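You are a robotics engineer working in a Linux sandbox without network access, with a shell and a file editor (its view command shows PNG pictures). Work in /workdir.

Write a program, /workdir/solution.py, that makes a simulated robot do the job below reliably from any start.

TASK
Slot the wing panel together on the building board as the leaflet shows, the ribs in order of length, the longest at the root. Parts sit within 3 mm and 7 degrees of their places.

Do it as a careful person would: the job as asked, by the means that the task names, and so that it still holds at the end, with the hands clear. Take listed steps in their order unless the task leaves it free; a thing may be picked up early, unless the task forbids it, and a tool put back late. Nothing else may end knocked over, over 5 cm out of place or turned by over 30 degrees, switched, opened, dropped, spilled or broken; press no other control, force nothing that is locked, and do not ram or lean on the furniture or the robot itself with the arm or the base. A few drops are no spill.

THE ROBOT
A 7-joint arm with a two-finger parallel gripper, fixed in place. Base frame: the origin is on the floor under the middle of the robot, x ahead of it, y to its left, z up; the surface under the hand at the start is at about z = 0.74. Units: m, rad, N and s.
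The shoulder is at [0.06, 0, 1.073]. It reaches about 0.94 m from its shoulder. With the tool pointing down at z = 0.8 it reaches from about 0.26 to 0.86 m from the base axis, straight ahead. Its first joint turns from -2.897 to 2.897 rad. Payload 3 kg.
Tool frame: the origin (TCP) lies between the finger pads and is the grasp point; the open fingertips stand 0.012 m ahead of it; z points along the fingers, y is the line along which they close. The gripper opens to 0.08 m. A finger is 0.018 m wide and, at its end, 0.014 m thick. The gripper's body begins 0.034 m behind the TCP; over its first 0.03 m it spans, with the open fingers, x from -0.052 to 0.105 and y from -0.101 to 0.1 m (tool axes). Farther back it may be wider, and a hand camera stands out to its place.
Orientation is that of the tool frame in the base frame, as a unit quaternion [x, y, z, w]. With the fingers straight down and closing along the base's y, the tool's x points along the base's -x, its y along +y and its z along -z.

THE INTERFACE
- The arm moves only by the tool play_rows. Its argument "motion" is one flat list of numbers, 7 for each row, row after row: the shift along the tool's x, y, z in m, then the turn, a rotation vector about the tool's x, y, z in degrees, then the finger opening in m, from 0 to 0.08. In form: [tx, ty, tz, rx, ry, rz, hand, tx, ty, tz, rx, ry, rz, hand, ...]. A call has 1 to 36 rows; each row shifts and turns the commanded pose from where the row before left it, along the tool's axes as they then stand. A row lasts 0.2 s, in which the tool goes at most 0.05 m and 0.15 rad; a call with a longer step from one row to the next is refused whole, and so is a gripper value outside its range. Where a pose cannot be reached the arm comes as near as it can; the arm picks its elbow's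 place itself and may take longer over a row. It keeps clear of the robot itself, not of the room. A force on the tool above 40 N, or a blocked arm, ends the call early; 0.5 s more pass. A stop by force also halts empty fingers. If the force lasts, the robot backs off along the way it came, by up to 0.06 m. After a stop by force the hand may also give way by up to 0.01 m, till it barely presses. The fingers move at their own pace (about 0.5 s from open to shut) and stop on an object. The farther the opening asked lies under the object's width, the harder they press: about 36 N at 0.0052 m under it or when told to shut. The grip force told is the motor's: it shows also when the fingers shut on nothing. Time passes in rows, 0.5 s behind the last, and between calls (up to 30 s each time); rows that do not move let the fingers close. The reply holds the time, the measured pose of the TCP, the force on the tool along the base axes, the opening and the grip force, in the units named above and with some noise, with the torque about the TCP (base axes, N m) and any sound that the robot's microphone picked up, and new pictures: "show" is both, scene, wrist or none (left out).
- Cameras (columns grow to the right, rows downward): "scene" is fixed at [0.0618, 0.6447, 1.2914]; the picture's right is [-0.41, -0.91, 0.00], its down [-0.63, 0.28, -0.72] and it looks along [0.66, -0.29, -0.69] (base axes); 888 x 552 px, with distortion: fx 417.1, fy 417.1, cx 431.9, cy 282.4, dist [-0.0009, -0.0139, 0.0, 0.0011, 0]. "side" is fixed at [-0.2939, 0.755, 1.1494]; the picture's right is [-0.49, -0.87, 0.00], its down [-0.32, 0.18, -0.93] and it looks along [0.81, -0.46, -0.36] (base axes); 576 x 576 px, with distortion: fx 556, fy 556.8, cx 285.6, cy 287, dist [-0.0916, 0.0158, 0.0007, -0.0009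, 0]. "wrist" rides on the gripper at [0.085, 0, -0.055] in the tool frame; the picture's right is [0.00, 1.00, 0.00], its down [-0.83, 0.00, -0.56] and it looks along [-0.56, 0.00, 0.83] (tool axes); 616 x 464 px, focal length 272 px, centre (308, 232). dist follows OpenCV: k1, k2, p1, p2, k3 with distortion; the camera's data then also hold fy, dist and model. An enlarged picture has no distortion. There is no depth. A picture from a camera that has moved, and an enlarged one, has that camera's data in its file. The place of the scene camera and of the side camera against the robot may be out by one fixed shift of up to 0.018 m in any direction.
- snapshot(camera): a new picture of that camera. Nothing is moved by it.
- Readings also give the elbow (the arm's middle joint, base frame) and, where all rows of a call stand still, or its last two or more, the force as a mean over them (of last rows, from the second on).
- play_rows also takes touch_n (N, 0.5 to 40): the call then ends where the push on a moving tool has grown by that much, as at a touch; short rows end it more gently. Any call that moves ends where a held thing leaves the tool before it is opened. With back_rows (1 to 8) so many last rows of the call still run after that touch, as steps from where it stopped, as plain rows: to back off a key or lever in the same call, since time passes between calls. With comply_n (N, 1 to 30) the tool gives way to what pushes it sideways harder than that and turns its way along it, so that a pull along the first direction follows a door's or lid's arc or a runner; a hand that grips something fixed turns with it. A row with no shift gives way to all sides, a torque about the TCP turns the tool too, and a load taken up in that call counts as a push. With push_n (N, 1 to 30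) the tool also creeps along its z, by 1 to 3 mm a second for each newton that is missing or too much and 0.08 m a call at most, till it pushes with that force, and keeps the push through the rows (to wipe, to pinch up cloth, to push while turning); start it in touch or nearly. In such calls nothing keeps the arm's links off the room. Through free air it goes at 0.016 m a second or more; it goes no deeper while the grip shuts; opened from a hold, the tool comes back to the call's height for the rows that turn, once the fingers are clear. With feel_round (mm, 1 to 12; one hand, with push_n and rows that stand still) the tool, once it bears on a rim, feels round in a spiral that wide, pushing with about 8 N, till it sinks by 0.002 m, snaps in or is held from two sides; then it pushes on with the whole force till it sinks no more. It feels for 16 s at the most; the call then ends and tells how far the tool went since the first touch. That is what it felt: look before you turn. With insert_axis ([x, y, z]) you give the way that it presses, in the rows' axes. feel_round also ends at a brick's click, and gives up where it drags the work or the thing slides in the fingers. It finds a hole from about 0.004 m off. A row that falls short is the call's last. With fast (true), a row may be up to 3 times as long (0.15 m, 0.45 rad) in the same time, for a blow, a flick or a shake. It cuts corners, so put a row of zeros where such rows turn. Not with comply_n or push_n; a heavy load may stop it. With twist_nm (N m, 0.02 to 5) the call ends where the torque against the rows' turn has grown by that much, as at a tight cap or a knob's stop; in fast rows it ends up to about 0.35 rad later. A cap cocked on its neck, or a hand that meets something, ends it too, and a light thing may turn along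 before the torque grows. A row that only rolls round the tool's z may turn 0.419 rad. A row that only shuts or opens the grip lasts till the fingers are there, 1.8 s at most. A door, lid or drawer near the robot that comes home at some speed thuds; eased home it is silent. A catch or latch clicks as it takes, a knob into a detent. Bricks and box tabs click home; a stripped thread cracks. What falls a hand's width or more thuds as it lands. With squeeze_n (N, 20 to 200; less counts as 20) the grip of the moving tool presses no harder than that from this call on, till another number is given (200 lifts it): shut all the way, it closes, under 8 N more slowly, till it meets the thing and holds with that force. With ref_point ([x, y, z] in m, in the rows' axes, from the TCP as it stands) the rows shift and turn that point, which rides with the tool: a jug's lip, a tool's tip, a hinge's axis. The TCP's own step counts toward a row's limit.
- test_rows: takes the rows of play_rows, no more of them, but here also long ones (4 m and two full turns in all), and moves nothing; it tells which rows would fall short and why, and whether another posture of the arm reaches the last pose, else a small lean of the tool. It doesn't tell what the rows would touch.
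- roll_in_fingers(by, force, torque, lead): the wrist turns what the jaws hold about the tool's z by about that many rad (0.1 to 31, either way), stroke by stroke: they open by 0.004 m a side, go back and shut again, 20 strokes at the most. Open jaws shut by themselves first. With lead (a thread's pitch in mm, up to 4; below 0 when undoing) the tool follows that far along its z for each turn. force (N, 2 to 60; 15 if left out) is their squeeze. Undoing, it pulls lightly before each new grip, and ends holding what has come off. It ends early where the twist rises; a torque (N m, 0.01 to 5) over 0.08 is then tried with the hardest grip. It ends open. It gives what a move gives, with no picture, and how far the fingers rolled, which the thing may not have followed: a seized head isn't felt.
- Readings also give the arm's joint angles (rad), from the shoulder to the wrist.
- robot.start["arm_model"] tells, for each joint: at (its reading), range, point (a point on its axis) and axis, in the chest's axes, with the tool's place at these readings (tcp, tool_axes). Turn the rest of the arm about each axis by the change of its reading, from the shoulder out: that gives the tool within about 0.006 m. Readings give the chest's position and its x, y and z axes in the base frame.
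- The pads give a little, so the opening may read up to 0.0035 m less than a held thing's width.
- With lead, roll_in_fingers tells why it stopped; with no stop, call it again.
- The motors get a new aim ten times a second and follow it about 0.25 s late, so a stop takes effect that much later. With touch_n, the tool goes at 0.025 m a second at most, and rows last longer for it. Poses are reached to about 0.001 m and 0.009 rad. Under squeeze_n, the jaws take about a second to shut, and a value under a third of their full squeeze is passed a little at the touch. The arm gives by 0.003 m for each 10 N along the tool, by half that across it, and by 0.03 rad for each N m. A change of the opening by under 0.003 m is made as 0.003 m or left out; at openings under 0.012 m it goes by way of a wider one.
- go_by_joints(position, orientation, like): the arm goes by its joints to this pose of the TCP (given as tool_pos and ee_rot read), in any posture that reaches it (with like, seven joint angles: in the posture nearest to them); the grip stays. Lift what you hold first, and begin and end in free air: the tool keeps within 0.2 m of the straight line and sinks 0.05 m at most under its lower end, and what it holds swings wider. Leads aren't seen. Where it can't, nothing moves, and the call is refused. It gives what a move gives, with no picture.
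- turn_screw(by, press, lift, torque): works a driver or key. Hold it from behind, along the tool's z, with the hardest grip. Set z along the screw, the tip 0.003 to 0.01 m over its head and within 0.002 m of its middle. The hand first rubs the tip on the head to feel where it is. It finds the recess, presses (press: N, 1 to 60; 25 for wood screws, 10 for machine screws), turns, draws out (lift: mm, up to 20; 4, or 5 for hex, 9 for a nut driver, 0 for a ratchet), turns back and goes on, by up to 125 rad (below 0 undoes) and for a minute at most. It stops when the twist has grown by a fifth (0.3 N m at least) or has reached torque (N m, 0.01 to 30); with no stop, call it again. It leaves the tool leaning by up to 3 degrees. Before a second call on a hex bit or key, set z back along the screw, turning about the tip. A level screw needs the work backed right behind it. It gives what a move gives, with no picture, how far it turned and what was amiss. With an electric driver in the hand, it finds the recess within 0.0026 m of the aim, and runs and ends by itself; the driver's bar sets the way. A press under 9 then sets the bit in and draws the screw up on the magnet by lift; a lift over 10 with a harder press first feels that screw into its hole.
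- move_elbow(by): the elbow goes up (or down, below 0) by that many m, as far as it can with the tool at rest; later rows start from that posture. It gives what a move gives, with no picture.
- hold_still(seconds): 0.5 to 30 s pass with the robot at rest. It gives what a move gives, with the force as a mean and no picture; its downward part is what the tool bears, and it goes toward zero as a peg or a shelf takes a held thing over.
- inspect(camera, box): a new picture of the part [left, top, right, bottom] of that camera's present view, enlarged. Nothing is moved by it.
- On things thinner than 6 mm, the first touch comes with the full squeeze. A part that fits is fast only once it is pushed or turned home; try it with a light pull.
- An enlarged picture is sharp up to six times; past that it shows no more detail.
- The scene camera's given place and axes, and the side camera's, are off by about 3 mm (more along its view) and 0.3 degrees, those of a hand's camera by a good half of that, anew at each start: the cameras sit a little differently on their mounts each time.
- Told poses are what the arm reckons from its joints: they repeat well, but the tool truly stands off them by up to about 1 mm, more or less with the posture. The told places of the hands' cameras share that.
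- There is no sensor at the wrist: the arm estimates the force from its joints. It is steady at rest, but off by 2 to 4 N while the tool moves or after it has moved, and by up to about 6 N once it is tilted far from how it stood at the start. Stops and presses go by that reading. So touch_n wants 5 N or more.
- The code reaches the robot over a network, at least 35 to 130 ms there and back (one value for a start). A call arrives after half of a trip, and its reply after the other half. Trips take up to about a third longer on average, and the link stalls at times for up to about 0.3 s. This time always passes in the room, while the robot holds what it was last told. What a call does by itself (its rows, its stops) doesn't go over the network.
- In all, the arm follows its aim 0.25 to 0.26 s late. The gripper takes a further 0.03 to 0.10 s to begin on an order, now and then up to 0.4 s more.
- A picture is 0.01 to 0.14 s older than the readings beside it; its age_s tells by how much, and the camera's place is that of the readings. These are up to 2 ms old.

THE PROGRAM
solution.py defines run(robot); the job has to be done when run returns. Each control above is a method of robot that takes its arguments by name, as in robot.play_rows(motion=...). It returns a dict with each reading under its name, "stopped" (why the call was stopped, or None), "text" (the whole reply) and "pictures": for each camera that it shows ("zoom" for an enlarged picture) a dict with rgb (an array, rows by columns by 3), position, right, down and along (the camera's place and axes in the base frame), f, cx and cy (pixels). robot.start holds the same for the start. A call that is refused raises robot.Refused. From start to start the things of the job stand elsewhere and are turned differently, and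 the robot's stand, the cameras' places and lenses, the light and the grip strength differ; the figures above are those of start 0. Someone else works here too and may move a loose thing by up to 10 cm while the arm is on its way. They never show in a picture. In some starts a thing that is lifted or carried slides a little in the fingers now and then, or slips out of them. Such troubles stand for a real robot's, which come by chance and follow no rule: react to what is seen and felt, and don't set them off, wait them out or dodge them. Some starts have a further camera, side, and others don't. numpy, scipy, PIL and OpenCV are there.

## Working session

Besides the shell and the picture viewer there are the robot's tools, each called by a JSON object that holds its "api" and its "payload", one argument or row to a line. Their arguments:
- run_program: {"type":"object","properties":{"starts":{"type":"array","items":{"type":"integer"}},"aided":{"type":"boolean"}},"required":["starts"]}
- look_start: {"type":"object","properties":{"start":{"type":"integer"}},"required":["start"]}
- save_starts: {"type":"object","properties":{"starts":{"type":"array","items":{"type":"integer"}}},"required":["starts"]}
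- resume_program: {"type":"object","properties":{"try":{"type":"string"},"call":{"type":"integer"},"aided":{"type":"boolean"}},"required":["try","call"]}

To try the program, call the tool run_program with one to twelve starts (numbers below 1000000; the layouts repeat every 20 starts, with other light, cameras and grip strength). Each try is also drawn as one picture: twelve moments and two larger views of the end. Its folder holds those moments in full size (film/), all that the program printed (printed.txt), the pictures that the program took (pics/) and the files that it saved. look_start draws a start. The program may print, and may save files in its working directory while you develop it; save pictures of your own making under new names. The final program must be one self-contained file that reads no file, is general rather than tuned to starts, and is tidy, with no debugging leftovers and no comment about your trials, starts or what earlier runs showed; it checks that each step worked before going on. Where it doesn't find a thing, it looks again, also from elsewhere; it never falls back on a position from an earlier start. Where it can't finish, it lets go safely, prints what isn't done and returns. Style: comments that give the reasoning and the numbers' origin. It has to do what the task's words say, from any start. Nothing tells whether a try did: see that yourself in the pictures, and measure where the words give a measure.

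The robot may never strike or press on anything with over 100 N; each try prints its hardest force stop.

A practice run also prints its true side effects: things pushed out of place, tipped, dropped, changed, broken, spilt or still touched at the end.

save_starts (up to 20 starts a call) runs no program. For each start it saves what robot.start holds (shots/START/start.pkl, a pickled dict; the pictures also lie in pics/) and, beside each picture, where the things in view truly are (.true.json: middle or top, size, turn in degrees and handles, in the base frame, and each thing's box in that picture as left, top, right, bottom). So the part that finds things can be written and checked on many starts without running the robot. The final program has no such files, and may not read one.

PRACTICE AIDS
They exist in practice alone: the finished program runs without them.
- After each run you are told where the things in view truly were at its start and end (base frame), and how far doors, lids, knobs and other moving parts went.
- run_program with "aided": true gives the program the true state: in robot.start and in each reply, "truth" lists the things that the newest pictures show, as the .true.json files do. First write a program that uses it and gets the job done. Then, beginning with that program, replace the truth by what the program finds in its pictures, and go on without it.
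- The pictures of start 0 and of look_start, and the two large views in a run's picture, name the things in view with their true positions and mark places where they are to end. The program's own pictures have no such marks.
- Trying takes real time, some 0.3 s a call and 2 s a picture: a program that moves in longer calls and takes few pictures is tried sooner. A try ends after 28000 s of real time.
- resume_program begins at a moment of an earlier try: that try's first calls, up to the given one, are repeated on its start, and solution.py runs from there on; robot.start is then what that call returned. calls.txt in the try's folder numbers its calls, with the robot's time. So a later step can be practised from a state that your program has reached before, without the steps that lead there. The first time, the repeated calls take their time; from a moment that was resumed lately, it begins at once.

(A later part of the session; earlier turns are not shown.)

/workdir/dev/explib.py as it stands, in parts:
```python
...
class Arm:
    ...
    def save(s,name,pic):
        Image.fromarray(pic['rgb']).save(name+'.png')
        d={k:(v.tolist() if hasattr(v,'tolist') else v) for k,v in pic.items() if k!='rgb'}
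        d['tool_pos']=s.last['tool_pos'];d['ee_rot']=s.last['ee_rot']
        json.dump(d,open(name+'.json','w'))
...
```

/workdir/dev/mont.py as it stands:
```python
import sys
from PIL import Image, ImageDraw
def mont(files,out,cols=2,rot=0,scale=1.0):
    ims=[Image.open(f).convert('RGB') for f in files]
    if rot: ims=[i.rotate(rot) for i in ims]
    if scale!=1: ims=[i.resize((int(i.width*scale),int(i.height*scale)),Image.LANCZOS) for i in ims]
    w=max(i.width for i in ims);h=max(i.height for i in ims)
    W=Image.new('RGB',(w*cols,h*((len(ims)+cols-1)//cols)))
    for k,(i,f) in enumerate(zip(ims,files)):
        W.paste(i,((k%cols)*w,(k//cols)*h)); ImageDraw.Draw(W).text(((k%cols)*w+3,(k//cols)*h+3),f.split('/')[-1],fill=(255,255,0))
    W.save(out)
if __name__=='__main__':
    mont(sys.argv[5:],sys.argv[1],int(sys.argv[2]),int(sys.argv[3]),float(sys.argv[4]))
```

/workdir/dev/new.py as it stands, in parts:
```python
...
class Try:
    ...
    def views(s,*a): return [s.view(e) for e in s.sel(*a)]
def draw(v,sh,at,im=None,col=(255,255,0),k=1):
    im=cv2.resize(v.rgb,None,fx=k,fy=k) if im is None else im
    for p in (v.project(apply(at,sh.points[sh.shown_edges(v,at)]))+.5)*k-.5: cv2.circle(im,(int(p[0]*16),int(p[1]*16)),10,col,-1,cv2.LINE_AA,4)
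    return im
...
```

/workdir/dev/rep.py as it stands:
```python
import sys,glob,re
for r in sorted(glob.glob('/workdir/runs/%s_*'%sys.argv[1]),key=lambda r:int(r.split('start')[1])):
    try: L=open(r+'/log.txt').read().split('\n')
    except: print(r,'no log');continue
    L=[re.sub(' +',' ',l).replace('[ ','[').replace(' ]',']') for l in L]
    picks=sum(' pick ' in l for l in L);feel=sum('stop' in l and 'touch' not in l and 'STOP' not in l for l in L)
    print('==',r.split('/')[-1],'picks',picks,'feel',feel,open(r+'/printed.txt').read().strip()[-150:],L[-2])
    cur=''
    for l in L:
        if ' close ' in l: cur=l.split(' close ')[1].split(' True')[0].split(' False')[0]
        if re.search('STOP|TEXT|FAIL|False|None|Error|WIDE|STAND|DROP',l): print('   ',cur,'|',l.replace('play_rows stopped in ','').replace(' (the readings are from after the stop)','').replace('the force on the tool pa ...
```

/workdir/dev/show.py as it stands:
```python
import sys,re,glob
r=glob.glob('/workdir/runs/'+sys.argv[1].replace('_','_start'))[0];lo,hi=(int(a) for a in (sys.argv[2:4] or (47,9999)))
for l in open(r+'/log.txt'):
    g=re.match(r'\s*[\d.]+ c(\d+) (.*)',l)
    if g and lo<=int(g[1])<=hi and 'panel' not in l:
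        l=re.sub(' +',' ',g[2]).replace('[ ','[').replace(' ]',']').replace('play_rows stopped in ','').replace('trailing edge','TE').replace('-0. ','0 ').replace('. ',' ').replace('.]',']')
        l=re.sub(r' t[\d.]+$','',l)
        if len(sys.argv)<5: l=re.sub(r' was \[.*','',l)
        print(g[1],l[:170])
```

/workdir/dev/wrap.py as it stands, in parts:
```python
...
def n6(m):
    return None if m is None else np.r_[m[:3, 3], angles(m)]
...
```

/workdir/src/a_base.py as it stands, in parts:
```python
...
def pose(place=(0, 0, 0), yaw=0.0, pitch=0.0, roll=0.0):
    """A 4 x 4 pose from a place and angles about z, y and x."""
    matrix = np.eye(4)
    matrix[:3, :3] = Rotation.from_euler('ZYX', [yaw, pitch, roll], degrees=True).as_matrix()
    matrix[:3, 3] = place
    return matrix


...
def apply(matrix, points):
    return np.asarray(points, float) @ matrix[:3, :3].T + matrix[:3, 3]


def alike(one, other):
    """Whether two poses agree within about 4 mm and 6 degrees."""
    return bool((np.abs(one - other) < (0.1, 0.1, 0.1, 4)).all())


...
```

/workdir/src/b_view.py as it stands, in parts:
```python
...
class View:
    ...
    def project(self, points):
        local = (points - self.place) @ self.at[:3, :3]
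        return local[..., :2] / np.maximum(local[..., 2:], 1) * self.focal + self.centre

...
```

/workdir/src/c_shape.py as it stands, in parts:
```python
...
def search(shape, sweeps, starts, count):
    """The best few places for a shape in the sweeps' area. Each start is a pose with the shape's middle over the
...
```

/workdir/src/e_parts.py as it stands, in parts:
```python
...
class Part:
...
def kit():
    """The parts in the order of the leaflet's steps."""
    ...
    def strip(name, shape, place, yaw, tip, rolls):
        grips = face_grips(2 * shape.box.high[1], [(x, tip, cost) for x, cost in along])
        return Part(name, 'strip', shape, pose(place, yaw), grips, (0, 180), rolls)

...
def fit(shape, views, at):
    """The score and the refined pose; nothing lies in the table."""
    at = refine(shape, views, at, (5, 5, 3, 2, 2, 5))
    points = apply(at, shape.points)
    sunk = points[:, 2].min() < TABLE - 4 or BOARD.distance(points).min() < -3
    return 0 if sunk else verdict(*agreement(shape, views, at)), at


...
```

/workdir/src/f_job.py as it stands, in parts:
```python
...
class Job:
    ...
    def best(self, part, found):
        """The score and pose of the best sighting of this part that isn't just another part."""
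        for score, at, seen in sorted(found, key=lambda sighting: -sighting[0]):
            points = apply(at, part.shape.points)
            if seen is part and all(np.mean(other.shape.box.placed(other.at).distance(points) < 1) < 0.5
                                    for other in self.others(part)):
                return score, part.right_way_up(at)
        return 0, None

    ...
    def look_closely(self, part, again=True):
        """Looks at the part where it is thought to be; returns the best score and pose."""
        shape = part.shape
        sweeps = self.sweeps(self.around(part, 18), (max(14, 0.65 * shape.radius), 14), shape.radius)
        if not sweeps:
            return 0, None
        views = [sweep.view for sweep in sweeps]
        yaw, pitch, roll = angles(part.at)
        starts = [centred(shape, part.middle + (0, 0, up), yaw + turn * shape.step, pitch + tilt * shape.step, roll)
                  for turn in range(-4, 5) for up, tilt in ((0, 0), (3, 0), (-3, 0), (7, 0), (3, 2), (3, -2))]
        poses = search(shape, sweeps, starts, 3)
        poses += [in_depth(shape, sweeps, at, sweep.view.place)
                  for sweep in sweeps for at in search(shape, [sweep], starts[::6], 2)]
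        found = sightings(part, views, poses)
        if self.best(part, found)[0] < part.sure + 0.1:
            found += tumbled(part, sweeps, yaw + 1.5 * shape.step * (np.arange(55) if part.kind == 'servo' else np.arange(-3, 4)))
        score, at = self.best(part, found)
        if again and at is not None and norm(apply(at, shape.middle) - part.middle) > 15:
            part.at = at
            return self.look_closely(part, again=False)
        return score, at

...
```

{"api": "run_program", "payload": {
  "starts": [42,43,44,45,49,50,51,52,53,54]
}}

```text
start 42: the program ran to its end; ended at 788 s after 389 calls; force stops 0; side effects: none; picture: runs/027_start42/film.png
truly, at the start (base frame, m): main spar middle [0.219, 0.671, 0.754], turned 46.0 degrees; low spar middle [0.249, 0.637, 0.755], turned 50.0 degrees; trailing edge middle [0.331, 0.552, 0.752], turned 47.0 degrees; leading edge middle [0.296, 0.585, 0.753], turned 45.0 degrees; carbon spar middle [0.271, 0.61, 0.751], turned 45.0 degrees; wing rib middle [0.649, 0.111, 0.759], turned 45.0 degrees; wing rib middle [0.756, 0.247, 0.759], turned 45.0 degrees; wing rib middle [0.594, 0.154, 0.759], turned 41.0 degrees; wing rib middle [0.779, 0.213, 0.759], turned 45.0 degrees; wing rib middle [0.667, 0.073, 0.759], turned 45.0 degrees; wing rib middle [0.608, 0.127, 0.759], turned 45.0 degrees; wing rib middle [0.715, 0.263, 0.759], turned 45.0 degrees; wing servo middle [0.468, 0.524, 0.755], turned -118.0 degrees; wing servo middle [0.895, 0.225, 0.755], turned 73.0 degrees; white propeller middle [-0.019, 0.596, 0.747], turned -45.0 degrees; orange propeller middle [0.013, 0.629, 0.747], turned -45.0 degrees
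truly, at the end (base frame, m): main spar middle [0.416, 0.324, 0.759], turned 135.0 degrees; low spar middle [0.441, 0.349, 0.757], turned 135.0 degrees; trailing edge middle [0.486, 0.393, 0.754], turned 127.0 degrees; leading edge middle [0.39, 0.298, 0.759], turned 135.0 degrees; carbon spar middle [0.416, 0.323, 0.774], turned 135.0 degrees; wing rib middle [0.334, 0.454, 0.763], turned 45.0 degrees; wing rib middle [0.367, 0.416, 0.763], turned 45.0 degrees; wing rib middle [0.4, 0.379, 0.763], turned 45.0 degrees; wing rib middle [0.433, 0.341, 0.763], turned 45.0 degrees; wing rib middle [0.466, 0.303, 0.763], turned 45.0 degrees; wing rib middle [0.499, 0.265, 0.763], turned 46.0 degrees; wing rib middle [0.532, 0.227, 0.763], turned 45.0 degrees; wing servo middle [0.482, 0.284, 0.766], turned -45.0 degrees; wing servo middle [0.375, 0.39, 0.766], turned -44.0 degrees; wing leaflet middle [0.717, 0.56, 0.873], turned -47.0 degrees

start 43: the program ran to its end; ended at 846 s after 413 calls; force stops 0; side effects: none; picture: runs/027_start43/film.png
truly, at the start (base frame, m): main spar middle [0.154, 0.682, 0.749], turned 48.0 degrees; low spar middle [0.211, 0.67, 0.755], turned 45.0 degrees; trailing edge middle [0.289, 0.592, 0.752], turned 45.0 degrees; leading edge middle [0.261, 0.62, 0.753], turned 45.0 degrees; carbon spar middle [0.235, 0.646, 0.751], turned 45.0 degrees; wing rib middle [0.613, 0.147, 0.759], turned 45.0 degrees; wing rib middle [0.72, 0.282, 0.759], turned 45.0 degrees; wing rib middle [0.555, 0.184, 0.759], turned 52.0 degrees; wing rib middle [0.744, 0.249, 0.759], turned 45.0 degrees; wing rib middle [0.632, 0.108, 0.759], turned 45.0 degrees; wing rib middle [0.573, 0.162, 0.759], turned 45.0 degrees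; wing rib middle [0.68, 0.298, 0.759], turned 45.0 degrees; wing servo middle [0.495, 0.548, 0.755], turned -40.0 degrees; wing servo middle [0.333, 0.278, 0.755], turned 136.0 degrees
truly, at the end (base frame, m): main spar middle [0.381, 0.359, 0.759], turned 135.0 degrees; low spar middle [0.406, 0.385, 0.757], turned 135.0 degrees; trailing edge middle [0.45, 0.429, 0.754], turned 127.0 degrees; leading edge middle [0.355, 0.334, 0.759], turned 135.0 degrees; carbon spar middle [0.381, 0.36, 0.774], turned 135.0 degrees; wing rib middle [0.299, 0.49, 0.763], turned 45.0 degrees; wing rib middle [0.332, 0.452, 0.763], turned 45.0 degrees; wing rib middle [0.365, 0.414, 0.763], turned 45.0 degrees; wing rib middle [0.398, 0.376, 0.763], turned 45.0 degrees; wing rib middle [0.431, 0.338, 0.763], turned 45.0 degrees; wing rib middle [0.463, 0.301, 0.763], turned 44.0 degrees; wing rib middle [0.496, 0.263, 0.763], turned 45.0 degrees; wing servo middle [0.447, 0.319, 0.766], turned -45.0 degrees; wing servo middle [0.34, 0.425, 0.766], turned -45.0 degrees; wing leaflet middle [0.693, 0.59, 0.873], turned -47.0 degrees

start 44: the program ran to its end; ended at 744 s after 365 calls; force stops 0; side effects: none; picture: runs/027_start44/film.png
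truly, at the start (base frame, m): main spar middle [0.277, 0.667, 0.749], turned 48.0 degrees; low spar middle [0.299, 0.644, 0.755], turned 47.0 degrees; trailing edge middle [0.374, 0.529, 0.752], turned 45.0 degrees; leading edge middle [0.372, 0.577, 0.753], turned 47.0 degrees; carbon spar middle [0.342, 0.61, 0.751], turned 45.0 degrees; wing rib middle [0.719, 0.111, 0.759], turned 45.0 degrees; wing rib middle [0.826, 0.247, 0.759], turned 45.0 degrees; wing rib middle [0.668, 0.146, 0.759], turned 47.0 degrees; wing rib middle [0.85, 0.213, 0.759], turned 45.0 degrees; wing rib middle [0.738, 0.073, 0.759], turned 45.0 degrees; wing rib middle [0.679, 0.127, 0.759], turned 45.0 degrees; wing rib middle [0.786, 0.263, 0.759], turned 45.0 degrees; wing servo middle [0.55, 0.518, 0.755], turned 37.0 degrees; wing servo middle [0.636, 0.399, 0.755], turned -19.0 degrees
truly, at the end (base frame, m): main spar middle [0.487, 0.324, 0.759], turned 135.0 degrees; low spar middle [0.512, 0.35, 0.757], turned 135.0 degrees; trailing edge middle [0.556, 0.394, 0.754], turned 127.0 degrees; leading edge middle [0.461, 0.298, 0.759], turned 135.0 degrees; carbon spar middle [0.486, 0.324, 0.774], turned 135.0 degrees; wing rib middle [0.404, 0.454, 0.763], turned 45.0 degrees; wing rib middle [0.438, 0.416, 0.763], turned 45.0 degrees; wing rib middle [0.47, 0.379, 0.763], turned 45.0 degrees; wing rib middle [0.503, 0.341, 0.763], turned 45.0 degrees; wing rib middle [0.536, 0.303, 0.763], turned 45.0 degrees; wing rib middle [0.569, 0.265, 0.763], turned 45.0 degrees; wing rib middle [0.602, 0.227, 0.763], turned 45.0 degrees; wing servo middle [0.552, 0.284, 0.766], turned -45.0 degrees; wing servo middle [0.446, 0.389, 0.766], turned -46.0 degrees; wing leaflet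 middle [0.738, 0.619, 0.873], turned -48.0 degrees

start 45: the program ran to its end; ended at 780 s after 384 calls; force stops 0; side effects: none; picture: runs/027_start45/film.png
truly, at the start (base frame, m): main spar middle [0.197, 0.671, 0.749], turned 45.0 degrees; low spar middle [0.236, 0.655, 0.755], turned 44.0 degrees; trailing edge middle [0.355, 0.572, 0.748], turned 38.0 degrees; leading edge middle [0.296, 0.585, 0.753], turned 45.0 degrees; carbon spar middle [0.271, 0.61, 0.751], turned 45.0 degrees; wing rib middle [0.649, 0.111, 0.759], turned 45.0 degrees; wing rib middle [0.756, 0.247, 0.759], turned 45.0 degrees; wing rib middle [0.587, 0.143, 0.759], turned 47.0 degrees; wing rib middle [0.779, 0.213, 0.759], turned 45.0 degrees; wing rib middle [0.667, 0.073, 0.759], turned 45.0 degrees; wing rib middle [0.608, 0.127, 0.759], turned 45.0 degrees; wing rib middle [0.715, 0.263, 0.759], turned 45.0 degrees; wing servo middle [0.556, 0.413, 0.755], turned 44.0 degrees; wing servo middle [0.399, 0.197, 0.755], turned -124.0 degrees
truly, at the end (base frame, m): main spar middle [0.416, 0.324, 0.759], turned 135.0 degrees; low spar middle [0.442, 0.349, 0.757], turned 135.0 degrees; trailing edge middle [0.485, 0.394, 0.754], turned 127.0 degrees; leading edge middle [0.389, 0.298, 0.759], turned 135.0 degrees; carbon spar middle [0.416, 0.324, 0.774], turned 135.0 degrees; wing rib middle [0.334, 0.454, 0.763], turned 45.0 degrees; wing rib middle [0.367, 0.416, 0.763], turned 45.0 degrees; wing rib middle [0.4, 0.378, 0.763], turned 45.0 degrees; wing rib middle [0.433, 0.34, 0.763], turned 45.0 degrees; wing rib middle [0.466, 0.303, 0.763], turned 46.0 degrees; wing rib middle [0.499, 0.265, 0.763], turned 44.0 degrees; wing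 rib middle [0.532, 0.227, 0.763], turned 45.0 degrees; wing servo middle [0.376, 0.389, 0.766], turned -45.0 degrees; wing servo middle [0.482, 0.283, 0.766], turned -45.0 degrees; wing leaflet middle [0.705, 0.547, 0.873], turned -48.0 degrees

start 49: the program ran to its end; ended at 834 s after 402 calls; force stops 0; side effects: none; picture: runs/027_start49/film.png
truly, at the start (base frame, m): main spar middle [0.246, 0.629, 0.749], turned 46.0 degrees; low spar middle [0.259, 0.572, 0.755], turned 49.0 degrees; trailing edge middle [0.355, 0.518, 0.752], turned 44.0 degrees; leading edge middle [0.332, 0.549, 0.753], turned 45.0 degrees; carbon spar middle [0.306, 0.575, 0.751], turned 45.0 degrees; wing rib middle [0.684, 0.076, 0.759], turned 45.0 degrees; wing rib middle [0.791, 0.211, 0.759], turned 45.0 degrees; wing rib middle [0.622, 0.127, 0.759], turned 45.0 degrees; wing rib middle [0.814, 0.178, 0.759], turned 45.0 degrees; wing rib middle [0.702, 0.038, 0.759], turned 45.0 degrees; wing rib middle [0.643, 0.092, 0.759], turned 45.0 degrees; wing rib middle [0.75, 0.227, 0.759], turned 45.0 degrees; wing servo middle [0.517, 0.509, 0.755], turned -72.0 degrees; wing servo middle [0.57, 0.418, 0.755], turned -163.0 degrees
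truly, at the end (base frame, m): main spar middle [0.451, 0.289, 0.759], turned 135.0 degrees; low spar middle [0.477, 0.314, 0.757], turned 135.0 degrees; trailing edge middle [0.52, 0.359, 0.754], turned 127.0 degrees; leading edge middle [0.425, 0.263, 0.759], turned 135.0 degrees; carbon spar middle [0.452, 0.289, 0.774], turned 135.0 degrees; wing rib middle [0.37, 0.419, 0.763], turned 45.0 degrees; wing rib middle [0.403, 0.381, 0.763], turned 45.0 degrees; wing rib middle [0.435, 0.344, 0.763], turned 45.0 degrees; wing rib middle [0.468, 0.306, 0.763], turned 45.0 degrees; wing rib middle [0.501, 0.268, 0.763], turned 45.0 degrees; wing rib middle [0.534, 0.23, 0.763], turned 45.0 degrees; wing rib middle [0.567, 0.192, 0.763], turned 45.0 degrees; wing servo middle [0.411, 0.355, 0.766], turned -45.0 degrees; wing servo middle [0.517, 0.249, 0.766], turned -45.0 degrees; wing leaflet middle [0.705, 0.566, 0.873], turned -46.0 degrees

start 50: the program ran to its end; ended at 747 s after 377 calls; force stops 0; side effects: none; picture: runs/027_start50/film.png
truly, at the start (base frame, m): main spar middle [0.266, 0.662, 0.749], turned 45.0 degrees; low spar middle [0.298, 0.633, 0.755], turned 46.0 degrees; trailing edge middle [0.36, 0.521, 0.752], turned 45.0 degrees; leading edge middle [0.332, 0.549, 0.753], turned 45.0 degrees; carbon spar middle [0.308, 0.568, 0.751], turned 45.0 degrees; wing rib middle [0.684, 0.076, 0.759], turned 45.0 degrees; wing rib middle [0.791, 0.211, 0.759], turned 45.0 degrees; wing rib middle [0.623, 0.111, 0.759], turned 49.0 degrees; wing rib middle [0.814, 0.178, 0.759], turned 45.0 degrees; wing rib middle [0.702, 0.038, 0.759], turned 45.0 degrees; wing rib middle [0.643, 0.092, 0.759], turned 45.0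 degrees; wing rib middle [0.75, 0.227, 0.759], turned 45.0 degrees; wing servo middle [0.468, 0.494, 0.755], turned -40.0 degrees; wing servo middle [0.631, 0.435, 0.755], turned -109.0 degrees
truly, at the end (base frame, m): main spar middle [0.452, 0.288, 0.759], turned 135.0 degrees; low spar middle [0.477, 0.314, 0.757], turned 135.0 degrees; trailing edge middle [0.521, 0.359, 0.754], turned 127.0 degrees; leading edge middle [0.424, 0.262, 0.759], turned 135.0 degrees; carbon spar middle [0.451, 0.289, 0.774], turned 135.0 degrees; wing rib middle [0.37, 0.419, 0.763], turned 45.0 degrees; wing rib middle [0.402, 0.381, 0.763], turned 45.0 degrees; wing rib middle [0.435, 0.343, 0.763], turned 45.0 degrees; wing rib middle [0.468, 0.305, 0.763], turned 45.0 degrees; wing rib middle [0.501, 0.267, 0.763], turned 45.0 degrees; wing rib middle [0.534, 0.23, 0.763], turned 45.0 degrees; wing rib middle [0.567, 0.192, 0.763], turned 45.0 degrees; wing servo middle [0.411, 0.354, 0.766], turned -45.0 degrees; wing servo middle [0.517, 0.247, 0.766], turned -45.0 degrees; wing leaflet middle [0.723, 0.56, 0.873], turned -48.0 degrees

start 51: the program ran to its end; ended at 895 s after 430 calls; force stops 0; side effects: none; picture: runs/027_start51/film.png
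truly, at the start (base frame, m): main spar middle [0.259, 0.693, 0.757], turned 45.0 degrees; low spar middle [0.282, 0.67, 0.755], turned 45.0 degrees; trailing edge middle [0.358, 0.6, 0.752], turned 44.0 degrees; leading edge middle [0.332, 0.62, 0.753], turned 45.0 degrees; carbon spar middle [0.306, 0.646, 0.751], turned 45.0 degrees; wing rib middle [0.684, 0.147, 0.759], turned 45.0 degrees; wing rib middle [0.791, 0.282, 0.759], turned 45.0 degrees; wing rib middle [0.622, 0.198, 0.759], turned 45.0 degrees; wing rib middle [0.814, 0.249, 0.759], turned 45.0 degrees; wing rib middle [0.702, 0.108, 0.759], turned 45.0 degrees; wing rib middle [0.643, 0.162, 0.759], turned 45.0 degrees; wing rib middle [0.75, 0.298, 0.759], turned 45.0 degrees; wing servo middle [0.304, 0.803, 0.755], turned -13.0 degrees; wing servo middle [0.712, 0.447, 0.755], turned 131.0 degrees
truly, at the end (base frame, m): main spar middle [0.451, 0.36, 0.759], turned 135.0 degrees; low spar middle [0.477, 0.385, 0.757], turned 135.0 degrees; trailing edge middle [0.521, 0.43, 0.754], turned 127.0 degrees; leading edge middle [0.425, 0.334, 0.759], turned 135.0 degrees; carbon spar middle [0.452, 0.36, 0.774], turned 135.0 degrees; wing rib middle [0.37, 0.49, 0.763], turned 45.0 degrees; wing rib middle [0.403, 0.452, 0.763], turned 46.0 degrees; wing rib middle [0.436, 0.414, 0.763], turned 45.0 degrees; wing rib middle [0.468, 0.377, 0.763], turned 45.0 degrees; wing rib middle [0.501, 0.339, 0.763], turned 45.0 degrees; wing rib middle [0.534, 0.301, 0.763], turned 45.0 degrees; wing rib middle [0.567, 0.263, 0.763], turned 45.0 degrees; wing servo middle [0.517, 0.319, 0.766], turned -44.0 degrees; wing servo middle [0.411, 0.426, 0.766], turned -45.0 degrees; battery deck middle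 [0.207, 0.745, 0.748], turned -45.0 degrees; white propeller middle [0.114, 0.729, 0.747], turned -45.0 degrees

start 52: the program ran to its end; ended at 774 s after 390 calls; force stops 0; side effects: none; picture: runs/027_start52/film.png
truly, at the start (base frame, m): main spar middle [0.523, 0.457, 0.757], turned 0.0 degrees; low spar middle [0.526, 0.42, 0.755], turned -2.0 degrees; trailing edge middle [0.523, 0.314, 0.752], turned 0.0 degrees; leading edge middle [0.526, 0.347, 0.753], turned -1.0 degrees; carbon spar middle [0.523, 0.39, 0.751], turned 0.0 degrees; wing rib middle [0.437, -0.23, 0.759], turned 0.0 degrees; wing rib middle [0.609, -0.21, 0.759], turned 0.0 degrees; wing rib middle [0.43, -0.15, 0.759], turned 0.0 degrees; wing rib middle [0.602, -0.25, 0.759], turned 0.0 degrees; wing rib middle [0.423, -0.27, 0.759], turned 0.0 degrees; wing rib middle [0.42, -0.19, 0.759], turned 0.0 degrees; wing rib middle [0.591, -0.17, 0.759], turned 0.0 degrees; wing servo middle [0.593, 0.099, 0.755], turned -100.0 degrees; wing servo middle [0.611, 0.006, 0.755], turned -93.0 degrees; white propeller middle [0.308, 0.585, 0.747], turned -90.0 degrees; orange propeller middle [0.354, 0.585, 0.747], turned -90.0 degrees
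truly, at the end (base frame, m): main spar middle [0.423, 0.086, 0.759], turned 90.0 degrees; low spar middle [0.459, 0.086, 0.757], turned 90.0 degrees; trailing edge middle [0.521, 0.085, 0.754], turned 82.0 degrees; leading edge middle [0.386, 0.086, 0.759], turned 90.0 degrees; carbon spar middle [0.423, 0.086, 0.774], turned 90.0 degrees; wing rib middle [0.457, 0.235, 0.763], turned 0.0 degrees; wing rib middle [0.453, 0.186, 0.763], turned 1.0 degrees; wing rib middle [0.45, 0.136, 0.763], turned -1.0 degrees; wing rib middle [0.447, 0.086, 0.763], turned 0.0 degrees; wing rib middle [0.443, 0.035, 0.763], turned 0.0 degrees; wing rib middle [0.44, -0.014, 0.763], turned 0.0 degrees; wing rib middle [0.436, -0.064, 0.763], turned 0.0 degrees; wing servo middle [0.441, 0.16, 0.766], turned -90.0 degrees; wing servo middle [0.441, 0.011, 0.766], turned -90.0 degrees; wing leaflet middle [0.818, 0.084, 0.873], turned -91.0 degrees; battery deck middle [0.523, 0.53, 0.748], turned -90.0 degrees

start 53: the program ran to its end; ended at 851 s after 416 calls; force stops 0; side effects: none; picture: runs/027_start53/film.png
truly, at the start (base frame, m): main spar middle [0.158, 0.697, 0.749], turned 47.0 degrees; low spar middle [0.176, 0.634, 0.755], turned 45.0 degrees; trailing edge middle [0.252, 0.55, 0.752], turned 46.0 degrees; leading edge middle [0.227, 0.583, 0.753], turned 46.0 degrees; carbon spar middle [0.2, 0.61, 0.751], turned 45.0 degrees; wing rib middle [0.578, 0.111, 0.759], turned 45.0 degrees; wing rib middle [0.685, 0.247, 0.759], turned 45.0 degrees; wing rib middle [0.53, 0.151, 0.759], turned 42.0 degrees; wing rib middle [0.708, 0.213, 0.759], turned 45.0 degrees; wing rib middle [0.596, 0.073, 0.759], turned 45.0 degrees;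 wing rib middle [0.537, 0.127, 0.759], turned 45.0 degrees; wing rib middle [0.644, 0.263, 0.759], turned 45.0 degrees; wing servo middle [0.448, 0.49, 0.755], turned 1.0 degrees; wing servo middle [0.372, 0.557, 0.755], turned 16.0 degrees; orange propeller middle [-0.057, 0.629, 0.747], turned -45.0 degrees; white propeller middle [-0.09, 0.596, 0.747], turned -45.0 degrees
truly, at the end (base frame, m): main spar middle [0.345, 0.324, 0.759], turned 135.0 degrees; low spar middle [0.37, 0.35, 0.757], turned 135.0 degrees; trailing edge middle [0.415, 0.393, 0.754], turned 127.0 degrees; leading edge middle [0.319, 0.298, 0.759], turned 135.0 degrees; carbon spar middle [0.345, 0.324, 0.774], turned 135.0 degrees; wing rib middle [0.263, 0.454, 0.763], turned 45.0 degrees; wing rib middle [0.296, 0.416, 0.763], turned 45.0 degrees; wing rib middle [0.328, 0.379, 0.763], turned 45.0 degrees; wing rib middle [0.362, 0.341, 0.763], turned 45.0 degrees; wing rib middle [0.395, 0.303, 0.763], turned 46.0 degrees; wing rib middle [0.428, 0.266, 0.763], turned 45.0 degrees; wing rib middle [0.461, 0.228, 0.763], turned 45.0 degrees; wing servo middle [0.305, 0.39, 0.766], turned -44.0 degrees; wing servo middle [0.411, 0.284, 0.766], turned -44.0 degrees; wing leaflet middle [0.593, 0.631, 0.873], turned -49.0 degrees

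start 54: the program ran to its end; ended at 739 s after 383 calls; force stops 0; side effects: none; picture: runs/027_start54/film.png
truly, at the start (base frame, m): main spar middle [0.189, 0.825, 0.757], turned 45.0 degrees; low spar middle [0.211, 0.811, 0.755], turned 45.0 degrees; trailing edge middle [0.291, 0.739, 0.752], turned 44.0 degrees; leading edge middle [0.261, 0.762, 0.753], turned 45.0 degrees; carbon spar middle [0.238, 0.785, 0.751], turned 48.0 degrees; wing rib middle [0.613, 0.288, 0.759], turned 45.0 degrees; wing rib middle [0.72, 0.423, 0.759], turned 45.0 degrees; wing rib middle [0.545, 0.322, 0.759], turned 46.0 degrees; wing rib middle [0.744, 0.39, 0.759], turned 45.0 degrees; wing rib middle [0.632, 0.25, 0.759], turned 45.0 degrees; wing rib middle [0.573, 0.304, 0.759], turned 45.0 degrees; wing rib middle [0.68, 0.439, 0.759], turned 45.0 degrees; wing servo middle [0.628, 0.556, 0.755], turned -44.0 degrees; wing servo middle [0.459, 0.678, 0.755], turned -104.0 degrees
truly, at the end (base frame, m): main spar middle [0.38, 0.501, 0.759], turned 135.0 degrees; low spar middle [0.406, 0.526, 0.757], turned 135.0 degrees; trailing edge middle [0.45, 0.571, 0.754], turned 127.0 degrees; leading edge middle [0.354, 0.475, 0.759], turned 135.0 degrees; carbon spar middle [0.38, 0.5, 0.774], turned 135.0 degrees; wing rib middle [0.298, 0.631, 0.763], turned 45.0 degrees; wing rib middle [0.331, 0.593, 0.763], turned 45.0 degrees; wing rib middle [0.364, 0.555, 0.763], turned 45.0 degrees; wing rib middle [0.397, 0.518, 0.763], turned 46.0 degrees; wing rib middle [0.43, 0.48, 0.763], turned 45.0 degrees; wing rib middle [0.463, 0.442, 0.763], turned 45.0 degrees; wing rib middle [0.496, 0.404, 0.763], turned 45.0 degrees; wing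 servo middle [0.446, 0.46, 0.766], turned -45.0 degrees; wing servo middle [0.34, 0.566, 0.766], turned -44.0 degrees; wing leaflet middle [0.624, 0.815, 0.873], turned -47.0 degrees
```

```bash
cd /workdir && python3 dev/rep.py 027 | cut -c1-200
```

```text
== 027_start42 picks 15 feel 0   787.9 c389 END cpu 53
    servo 1 |  553.6 c273 plan None t0.0
    servo 1 |  579.4 c285 STAND park servo 1 True
== 027_start43 picks 16 feel 1   845.6 c413 END cpu 74
    rib 3 |  364.8 c172 STOP row 3: the held thing left the tool [191. -5. 71.9] [0.6 -0.4 -0.1] w0.0
    rib 3 |  395.5 c182 WIDE rib 3 [190.1 3.9] 55 123 t9.3
    carbon spar |  769.9 c377 STOP row 5: the held thing left the tool [-239.1 59.6 71.9] [1.7 2.2 -1.5] w0.0
    carbon spar |  803.3 c389 WIDE carbon spar [-246.9 83.6] 55 113 t10.0
== 027_start44 picks 14 feel 0   744.1 c365 END cpu 55
== 027_start45 picks 14 feel 1   780.1 c384 END cpu 58
== 027_start49 picks 15 feel 2   834.4 c402 END cpu 69
    servo 1 |  616.6 c290 STOP row 1: the held thing left the tool [-109. 201.7 44.1] [0.8 -0.2 1.4] w0.0
    servo 1 |  643.6 c300 WIDE servo 1 [-108.8 202.1] 55 114 t8.3
== 027_start50 picks 14 feel 0   747.0 c377 END cpu 52
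== 027_start51 picks 16 feel 3   895.4 c430 END cpu 70
== 027_start52 picks 14 feel 0   774.1 c390 END cpu 55
== 027_start53 picks 14 feel 2   851.2 c416 END cpu 56
== 027_start54 picks 15 feel 1   738.9 c383 END cpu 54
```

View /workdir/runs/027_start42/film.png

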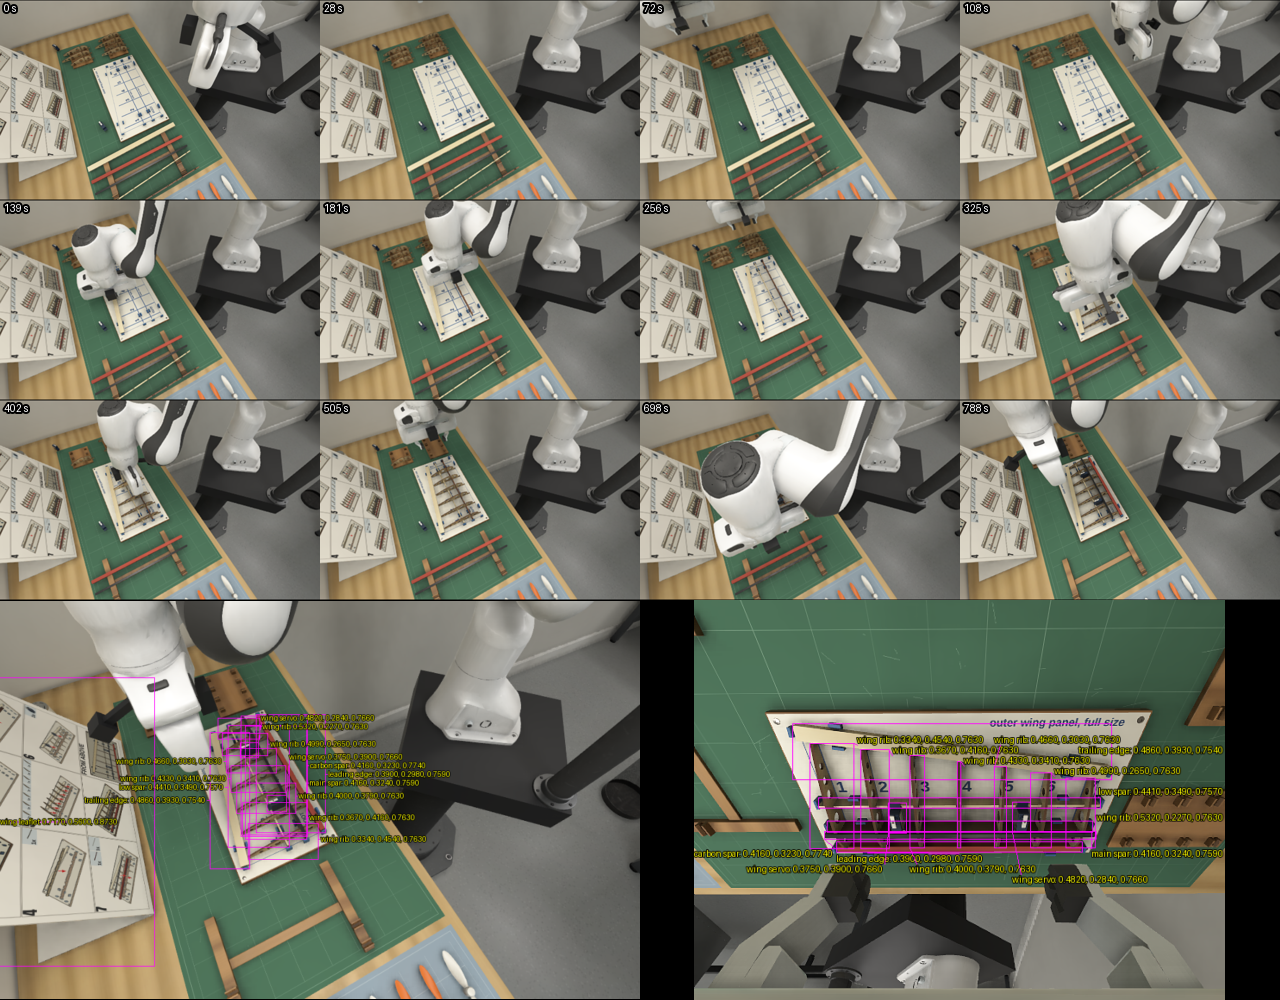

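```bash
cd /workdir && python3 - <<'E'
import glob,re
for r in sorted(glob.glob('runs/027_*')):
    L=[re.sub(' +',' ',l).replace('[ ','[').replace(' ]',']').strip() for l in open(r+'/log.txt')]
    for i,l in enumerate(L):
        if ' stop ' in l and 'touch' not in l:
            name=[x for x in L[:i] if ' close ' in x][-1].split(' close ')[1].split(' True')[0]
            seat=next(x for x in L[i:] if ' seat ' in x); nxt=next(x for x in L[i:] if ' close ' in x)
            print(r[-2:],name,'|',l.split('play_rows')[1][:120],'|',seat.split('seat')[1],'|',re.search(r'\[.*?\]',nxt)[0])
E
python3 dev/show.py 027_51 46 430 | grep -v plan | grep -n "servo\|carbon\|leading" | cut -c1-110
```

```text
43 rib 1 |  stopped in row 3: it sank and bears again, or is held from two sides [-148.4 19.3 22.4] [0.9 -0.2 -1.7] w2.2 |  [-0.1 0.5 -0.9] [1.8 -0.7 -1.5] | [-150.3 0.9 -0.5 90. 0.1 0.5]
45 leading edge |  stopped in row 3: it sank and bears again, or is held from two sides [26.7 -35.8 17.7] [-1. 0.7 1.3] w9.4 |  [0.5 0.4 1.5] [0.7 -1. 0.5] | [0. -35.7 3.2 179.9 0.1 -1.9]
49 rib 4 |  stopped in row 3: it sank and bears again, or is held from two sides [0.9 16.9 25.2] [0.3 0.5 0.7] w2.3 |  [0.1 0.1 1.9] [1.5 0.7 -0.4] | [0.2 0.4 0.1 89.9 0. -0.1]
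49 rib 5 |  stopped in row 3: it sank and bears again, or is held from two sides [50.1 17.2 24.9] [1.3 1. 0.4] w2.3 |  [-0.1 0.3 2.] [1.1 -0.8 -0.4] | [49.7 0.4 0.1 89.8 0. -0.1]
51 rib 5 |  stopped in row 3: it sank and bears again, or is held from two sides [51.3 16.8 24.9] [0.9 1.6 2.5] w2.3 |  [0.3 0.2 2.3] [0.7 1.1 2.2] | [50.3 0.1 -0.1 89.9 -0. 0.4]
51 leading edge |  stopped in row 3: it sank and bears again, or is held from two sides [25.6 -37.7 19.5] [0.6 0.1 4.7] w9.1 |  [-0.1 0.3 3.9] [-0.2 0. 5.5] | [-6.4 -36.5 9.5 -179.8 -2.1 0.1]
51 carbon spar |  stopped in row 3: it sank and bears again, or is held from two sides [26.9 1.3 31.] [-1.3 -0.8 4.] w4.9 |  [0.2 1. -1.3] [-1.3 -0.1 3.2] | [0.3 1.6 20.2 179.9 -0.1 -5.8]
53 trailing edge |  stopped in row 3: it sank and bears again, or is held from two sides [0.5 98. 15.4] [-1.1 -0.1 0.8] w14.6 |  [0.5 -0.2 2.3] [-1.4 -2.7 0.5] | [1.7 98.8 0.8 171.9 -0.1 -1.2]
53 servo 1 |  stopped in row 3: it sank and bears again, or is held from two sides [-73.8 18. 27.2] [-0.4 -1.4 1.4] w12.1 |  [0.2 0.8 1.9] [-0.4 -0.8 1.1] | [-74.9 18.8 1.5 89.9 -0. 0.4]
54 brown spar |  stopped in row 3: it sank and bears again, or is held from two sides [77.6 0.3 17.2] [-0.4 -0.9 2.1] w2.9 |  [-0.1 0.4 -0.5] [1.4 -1.9 0.9] | [-0.5 0.6 -0.3 -180. -0. 0.2]
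46:284 close servo 1 True 110 [122.9 246.4 -9.4 -93.6 -0.1 -0.1] 110
49:301 close servo 1 True 105 [-75.3 17.8 1 90.8 -0.5 0.4] 105
50:307 close servo 2 True 111 [-418 209 -9.5 121.4 0.9 0.5] 111
53:324 close servo 2 True 112 [74.8 17.3 1.2 90.1 -0.2 -0.4] 112 62
55:338 close leading edge True 114 [-268.9 99.5 -2.3 89.9 0 0.2] 114 100 98
59:356 close leading edge True 89 [5.5 -36.1 3.4 179.8 0 -0.7] 89 89 89
65:376 close leading edge True 93 [-6.4 -36.5 9.5 -179.8 -2.1 0.1] 93 85 84
68:393 close leading edge True 87 [0.5 -35.1 3.4 -180 0.1 -3.8] 87 86 86
69:398 close carbon spar True 97 [-304.9 99.7 -2.8 90 -0.1 0.3] 97 96 83
74:419 close carbon spar True 85 [0.3 1.6 20.2 179.9 -0.1 -5.8] 85 85 85
```

```bash
cd /workdir && cat dev/new.py; python3 dev/show.py 027_51 338 395 | cut -c1-150
```

```text
import sys,pickle,os,glob,json,time;sys.path[:0]=['/workdir/dev','/workdir']
import numpy as np
from PIL import Image
from mont import mont
np.set_printoptions(precision=1,suppress=True,linewidth=220)
exec(compile(''.join(open(f).read() for f in sorted(glob.glob('/workdir/src/*.py'))),'src','exec'))
def n6(m): return None if m is None else np.r_[m[:3,3],angles(m)]
class Try:
    def __init__(s,name):
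        s.dir=glob.glob('/workdir/runs/%s'%name.replace('_','_start'))[0];s.log=json.load(open(s.dir+'/log.json'))
        F=[f for f in sorted(glob.glob(s.dir+'/pics/*.png'),key=lambda f:int(f.split('/')[-1].split('_')[0])) if not f.split('/')[-1].startswith('000_')]
        for e,f in zip(s.log,F[-len(s.log):]): e['file']=f
        s.white=None
        if int(name[:3])<=16:
            s.white=np.ones(3)*200;s.white=white_level(s.views('',3,18))
    def sel(s,tag,lo=0,hi=1e9): return [e for e in s.log if e['tag'].startswith(tag) and lo<=e['call']<=hi]
    def view(s,e):
        t=np.array(e['told']);v=View(dict(rgb=np.array(Image.open(e['file']).convert('RGB')),position=t[:3,3]/1000,right=t[:3,0],down=t[:3,1],along=t[:3,2],f=e['f'],cx=e['c'][0]+.5,cy=e['c'][1]+.5),np.array(e['tool'])[:3,3])
        v.at=np.array(e['at']);v.tool=inv(np.array(e['board']))@np.array(e['tool']);v.prepare(s.white if s.white is not None else np.array(e['white']),v.tool,e['grip']);v.e=e;return v
    def views(s,*a): return [s.view(e) for e in s.sel(*a)]
def draw(v,sh,at,im=None,col=(255,255,0),k=1):
    im=cv2.resize(v.rgb,None,fx=k,fy=k) if im is None else im
    for p in (v.project(apply(at,sh.points[sh.shown_edges(v,at)]))+.5)*k-.5: cv2.circle(im,(int(p[0]*16),int(p[1]*16)),10,col,-1,cv2.LINE_AA,4)
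    return im
def state(name,call=None):
    """An offline Job from the state saved at a call (the last one at or before it)."""
    S=pickle.load(open(glob.glob('/workdir/runs/'+name.replace('_','_start'))[0]+'/states.pkl','rb'))
    st=pickle.loads(S[max(k for k in S if call is None or k<=call)])
    s=Job.__new__(Job);s.arm=Arm.__new__(Arm);vars(s.arm).update(st['arm']);m=s.arm.aim
    s.arm.reply=dict(tool_pos=m[:3,3]/1000,ee_rot=Rotation.from_matrix(m[:3,:3]).as_quat(),grip_width=.08)
    s.parts=kit();s.load=np.zeros((0,3));s.fixtures=list(GUIDES);s.leaflet=Box(-213,213,0,60,0,300,st['leaflet'])
    for q,x in zip(s.parts,st['parts']): q.at,q.dropped,q.placed=x
    return s,next(q for q in s.parts if q.name==st['part'])
338 close leading edge True 114 [-268.9 99.5 -2.3 89.9 0 0.2] 114 100 98
338  plan [-25 0 12 0 0 0] 10.0 [0 -36.6 3.8 180 0 0]
342  pick [-269 99.3 -1.6 90 0.3 0.1] w9.1 [-0.2 -0.3 0.4]
347  stop row 5: touch [25.7 -36.3 17.1] [0.9 0.7 3.7] w9.1
347  seat [0.4 0.3 1] [0.9 0.7 3.7]
356 close leading edge True 89 [5.5 -36.1 3.4 179.8 0 -0.7] 89 89 89
356  plan [-25 0 12 0 0 0] 10.0 [0 -36.6 3.8 180 0 0]
360  pick [5.5 -36.2 3.2 179.9 0 -0.7] w9.1 [-0.3 0.2 -0.2]
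364  stop row 7: touch [24.9 -36.4 19.9] [0.6 -1.6 3.9] w9.1
365  stop row 5: touch [24.6 -36.1 19.8] [0.9 -1.2 3] w9.1
366  stop row 3: it sank and bears again, or is held from two sides [25.6 -37.7 19.5] [0.6 0.1 4.7] w9.1
367  seat [-0.1 0.3 3.9] [-0.2 0 5.5]
376 close leading edge True 93 [-6.4 -36.5 9.5 -179.8 -2.1 0.1] 93 85 84
376  plan [-25 0 12 0 0 0] 10.0 [0 -36.6 3.8 180 0 0]
380  pick [-6.5 -36.4 9.6 -179.9 -2.3 0.1] w9.1 [-0.3 0.3 -0.3]
385  seat [0.1 0.6 0.5] [2.3 0.7 7.9]
393 close leading edge True 87 [0.5 -35.1 3.4 -180 0.1 -3.8] 87 86 86
```

```bash
cd /workdir && cat dev/mont.py | head -20; python3 - <<'E'
from dev.new import *
T=Try('027_51'); V=T.views('look_closely',348,356); le=kit()[-2]
ims=[]
for v in V:
    for x in (-165,165):
        c=v.project(np.array([x,-36.6,8.])).astype(int)
        a=draw(v,le.shape,pose((0,-36.1,3.4),179.8),k=3); a=draw(v,le.shape,pose((5.5,-36.1,3.4),179.8),a,(0,255,255),3)
        y0,x0=max(0,3*c[1]-110),max(0,3*c[0]-130)
        ims.append(np.vstack([cv2.resize(v.rgb,None,fx=3,fy=3)[y0:y0+220,x0:x0+260],a[y0:y0+220,x0:x0+260]]))
print(V[0].rgb.shape)
h=max(i.shape[0] for i in ims)
Image.fromarray(np.hstack([np.pad(i,((0,h-i.shape[0]),(0,4),(0,0))) for i in ims])).save('/tmp/a.png')
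for x in np.arange(-8,9,1.): 
    s,at=fit(le.shape,V,pose((x,-36.1,3.4),179.8)); print(x,round(s,3),n6(at))
E
```

```text
import sys
from PIL import Image, ImageDraw
def mont(files,out,cols=2,rot=0,scale=1.0):
    ims=[Image.open(f).convert('RGB') for f in files]
    if rot: ims=[i.rotate(rot) for i in ims]
    if scale!=1: ims=[i.resize((int(i.width*scale),int(i.height*scale)),Image.LANCZOS) for i in ims]
    w=max(i.width for i in ims);h=max(i.height for i in ims)
    W=Image.new('RGB',(w*cols,h*((len(ims)+cols-1)//cols)))
    for k,(i,f) in enumerate(zip(ims,files)):
        W.paste(i,((k%cols)*w,(k//cols)*h)); ImageDraw.Draw(W).text(((k%cols)*w+3,(k//cols)*h+3),f.split('/')[-1],fill=(255,255,0))
    W.save(out)
if __name__=='__main__':
    mont(sys.argv[5:],sys.argv[1],int(sys.argv[2]),int(sys.argv[3]),float(sys.argv[4]))
(464, 616, 3)
-8.0 0.869 [ -7.4 -36.    3.4 179.8   0.   -1.1]
-7.0 0.869 [ -7.4 -36.    3.4 179.8   0.   -1.1]
-6.0 0.865 [ -4.8 -36.1   3.4 179.9   0.1  -0.6]
-5.0 0.865 [ -4.8 -36.1   3.4 179.9   0.1  -0.6]
-4.0 0.869 [ -4.8 -36.1   3.4 179.9   0.1  -0.7]
-3.0 0.897 [ -1.5 -36.1   3.4 179.9   0.1  -1. ]
-2.0 0.875 [ -0.9 -36.1   3.4 179.9   0.1  -0.8]
-1.0 0.874 [ -0.8 -36.1   3.4 179.9   0.1  -0.8]
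0.0 0.886 [ -0.1 -36.1   3.4 179.9   0.1  -0.9]
1.0 0.891 [  0.2 -36.1   3.4 179.9   0.1  -1. ]
2.0 0.893 [  0.3 -36.    3.4 179.9   0.1  -1.1]
3.0 0.9 [  0.6 -36.1   3.4 179.9   0.1  -1. ]
4.0 0.9 [  5.5 -36.1   3.4 179.8   0.   -0.8]
5.0 0.899 [  5.5 -36.1   3.4 179.8   0.   -0.7]
6.0 0.9 [  5.5 -36.1   3.4 179.8   0.   -0.7]
7.0 0.867 [  7.9 -36.    3.4 179.9   0.1  -1.2]
8.0 0.867 [  7.9 -36.    3.4 179.9   0.1  -1.2]
```

View /tmp/a.png

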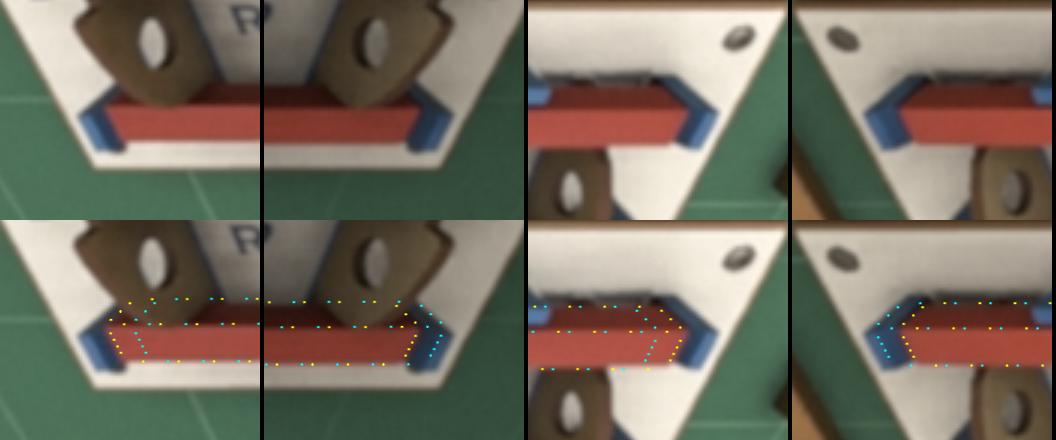

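```bash
cd /workdir && python3 - <<'E'
from dev.ed import sub
sub('f', '''        for score, at, seen in sorted(found, key=lambda sighting: -sighting[0]):
            points = apply(at, part.shape.points)
''', '''        def rank(sighting):
            return -sighting[0] - 0.04 * (part.at is not None and alike(sighting[1], part.at))

        for score, at, seen in sorted(found, key=rank):
            points = apply(at, part.shape.points)
''')
sub('f', "poses = search(shape, sweeps, starts, 3)", "poses = [part.at, *search(shape, sweeps, starts, 3)]")
E
python3 dev/show.py 027_54 60 110 | cut -c1-130
```

```text
66 close TE True 109 [-0.4 99 -0.5 172.2 0 -0.7] 109 98 97
70 close brown spar True 107 [-364 94.1 -1.9 90.1 0.1 0.8] 107 85 68
70  plan [-76.7 0 18.1 0 -8 0] 3 [0 0 0 180 0 0]
75  pick [-364 94.1 -1.9 90.1 0 0.5] w2.9 [0 0.1 -0.5]
80  stop row 5: touch [76.3 0.3 20.2] [1.8 0.3 1.9] w2.9
82  stop row 3: it sank and bears again, or is held from two sides [77.6 0.3 17.2] [-0.4 -0.9 2.1] w2.9
83  seat [-0.1 0.4 -0.5] [1.4 -1.9 0.9]
91 close brown spar True 96 [-0.5 0.6 -0.3 -180 0 0.2] 96 74 74
96 close pale spar True 108 [-338.7 100 -2 90 0 0.9] 108 88 86
96  plan [-75 0 16 0 0 0] 3 [0 35.9 0 180 0 0]
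100  pick [-339 99.8 -1.8 90 -0.1 0.7] w2.9 [0.2 0.3 -0.3]
105  seat [0.1 0.3 -0.1] [-0.5 -1.1 5.3]
```

```bash
cd /workdir && cat > dev/again.py <<'E'
"""Parts that were picked again after being seated, with what the look in between said; and the worst final misfits."""
import sys,glob,re
for r in sorted(glob.glob('/workdir/runs/%s_*'%sys.argv[1])):
    seated=None
    for l in open(r+'/log.txt'):
        l=re.sub(' +',' ',l).replace('[ ','[').replace(' ]',']').strip()
        if ' close ' in l: last=l; name=re.split(' True| False',l.split(' close ')[1])[0]
        if ' seat ' in l: seated=name; seat=l.split(' seat ')[1]
        if ' plan ' in l and seated==name: print(r.split('/')[-1],seat,'|',last.split(' was')[0]); seated=None
E
python3 dev/again.py 027; python3 dev/again.py 026;  python3 dev/again.py 014; python3 dev/again.py 013
```

```text
027_start51 [0.4 0.3 1.] [0.9 0.7 3.7] | 736.3 c356 close leading edge True 89 [5.5 -36.1 3.4 179.8 0. -0.7] 89 89 89
027_start51 [-0.1 0.3 3.9] [-0.2 0. 5.5] | 778.6 c376 close leading edge True 93 [-6.4 -36.5 9.5 -179.8 -2.1 0.1] 93 85 84
027_start54 [-0.2 -0.3 -0.2] [1.7 -0.9 4.8] | 606.3 c312 close servo 2 True 112 [74.8 15.9 0.8 91.4 -0.2 -0.4] 112 65
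014_start22 [0.4 0.3 0.3] [0.4 1.5 1.9] | 174.1 c76 close trailing edge True 107 [-0.3 97. 7.4 171.2 -0.1 89.5] 107 96 93
014_start23 [-2. 1.4 1.7] [-6.2 -1.5 7.5] | 739.6 c335 close carbon spar True 91 [-2.7 0.7 20.3 -180. 0.1 0.9] 91 84 80
014_start23 [-0.2 0. -0.5] [-0.6 -0.2 4.3] | 767.6 c350 close carbon spar True 93 [1.9 0.3 20.1 179.9 -0.1 0.1] 93 84 80
```

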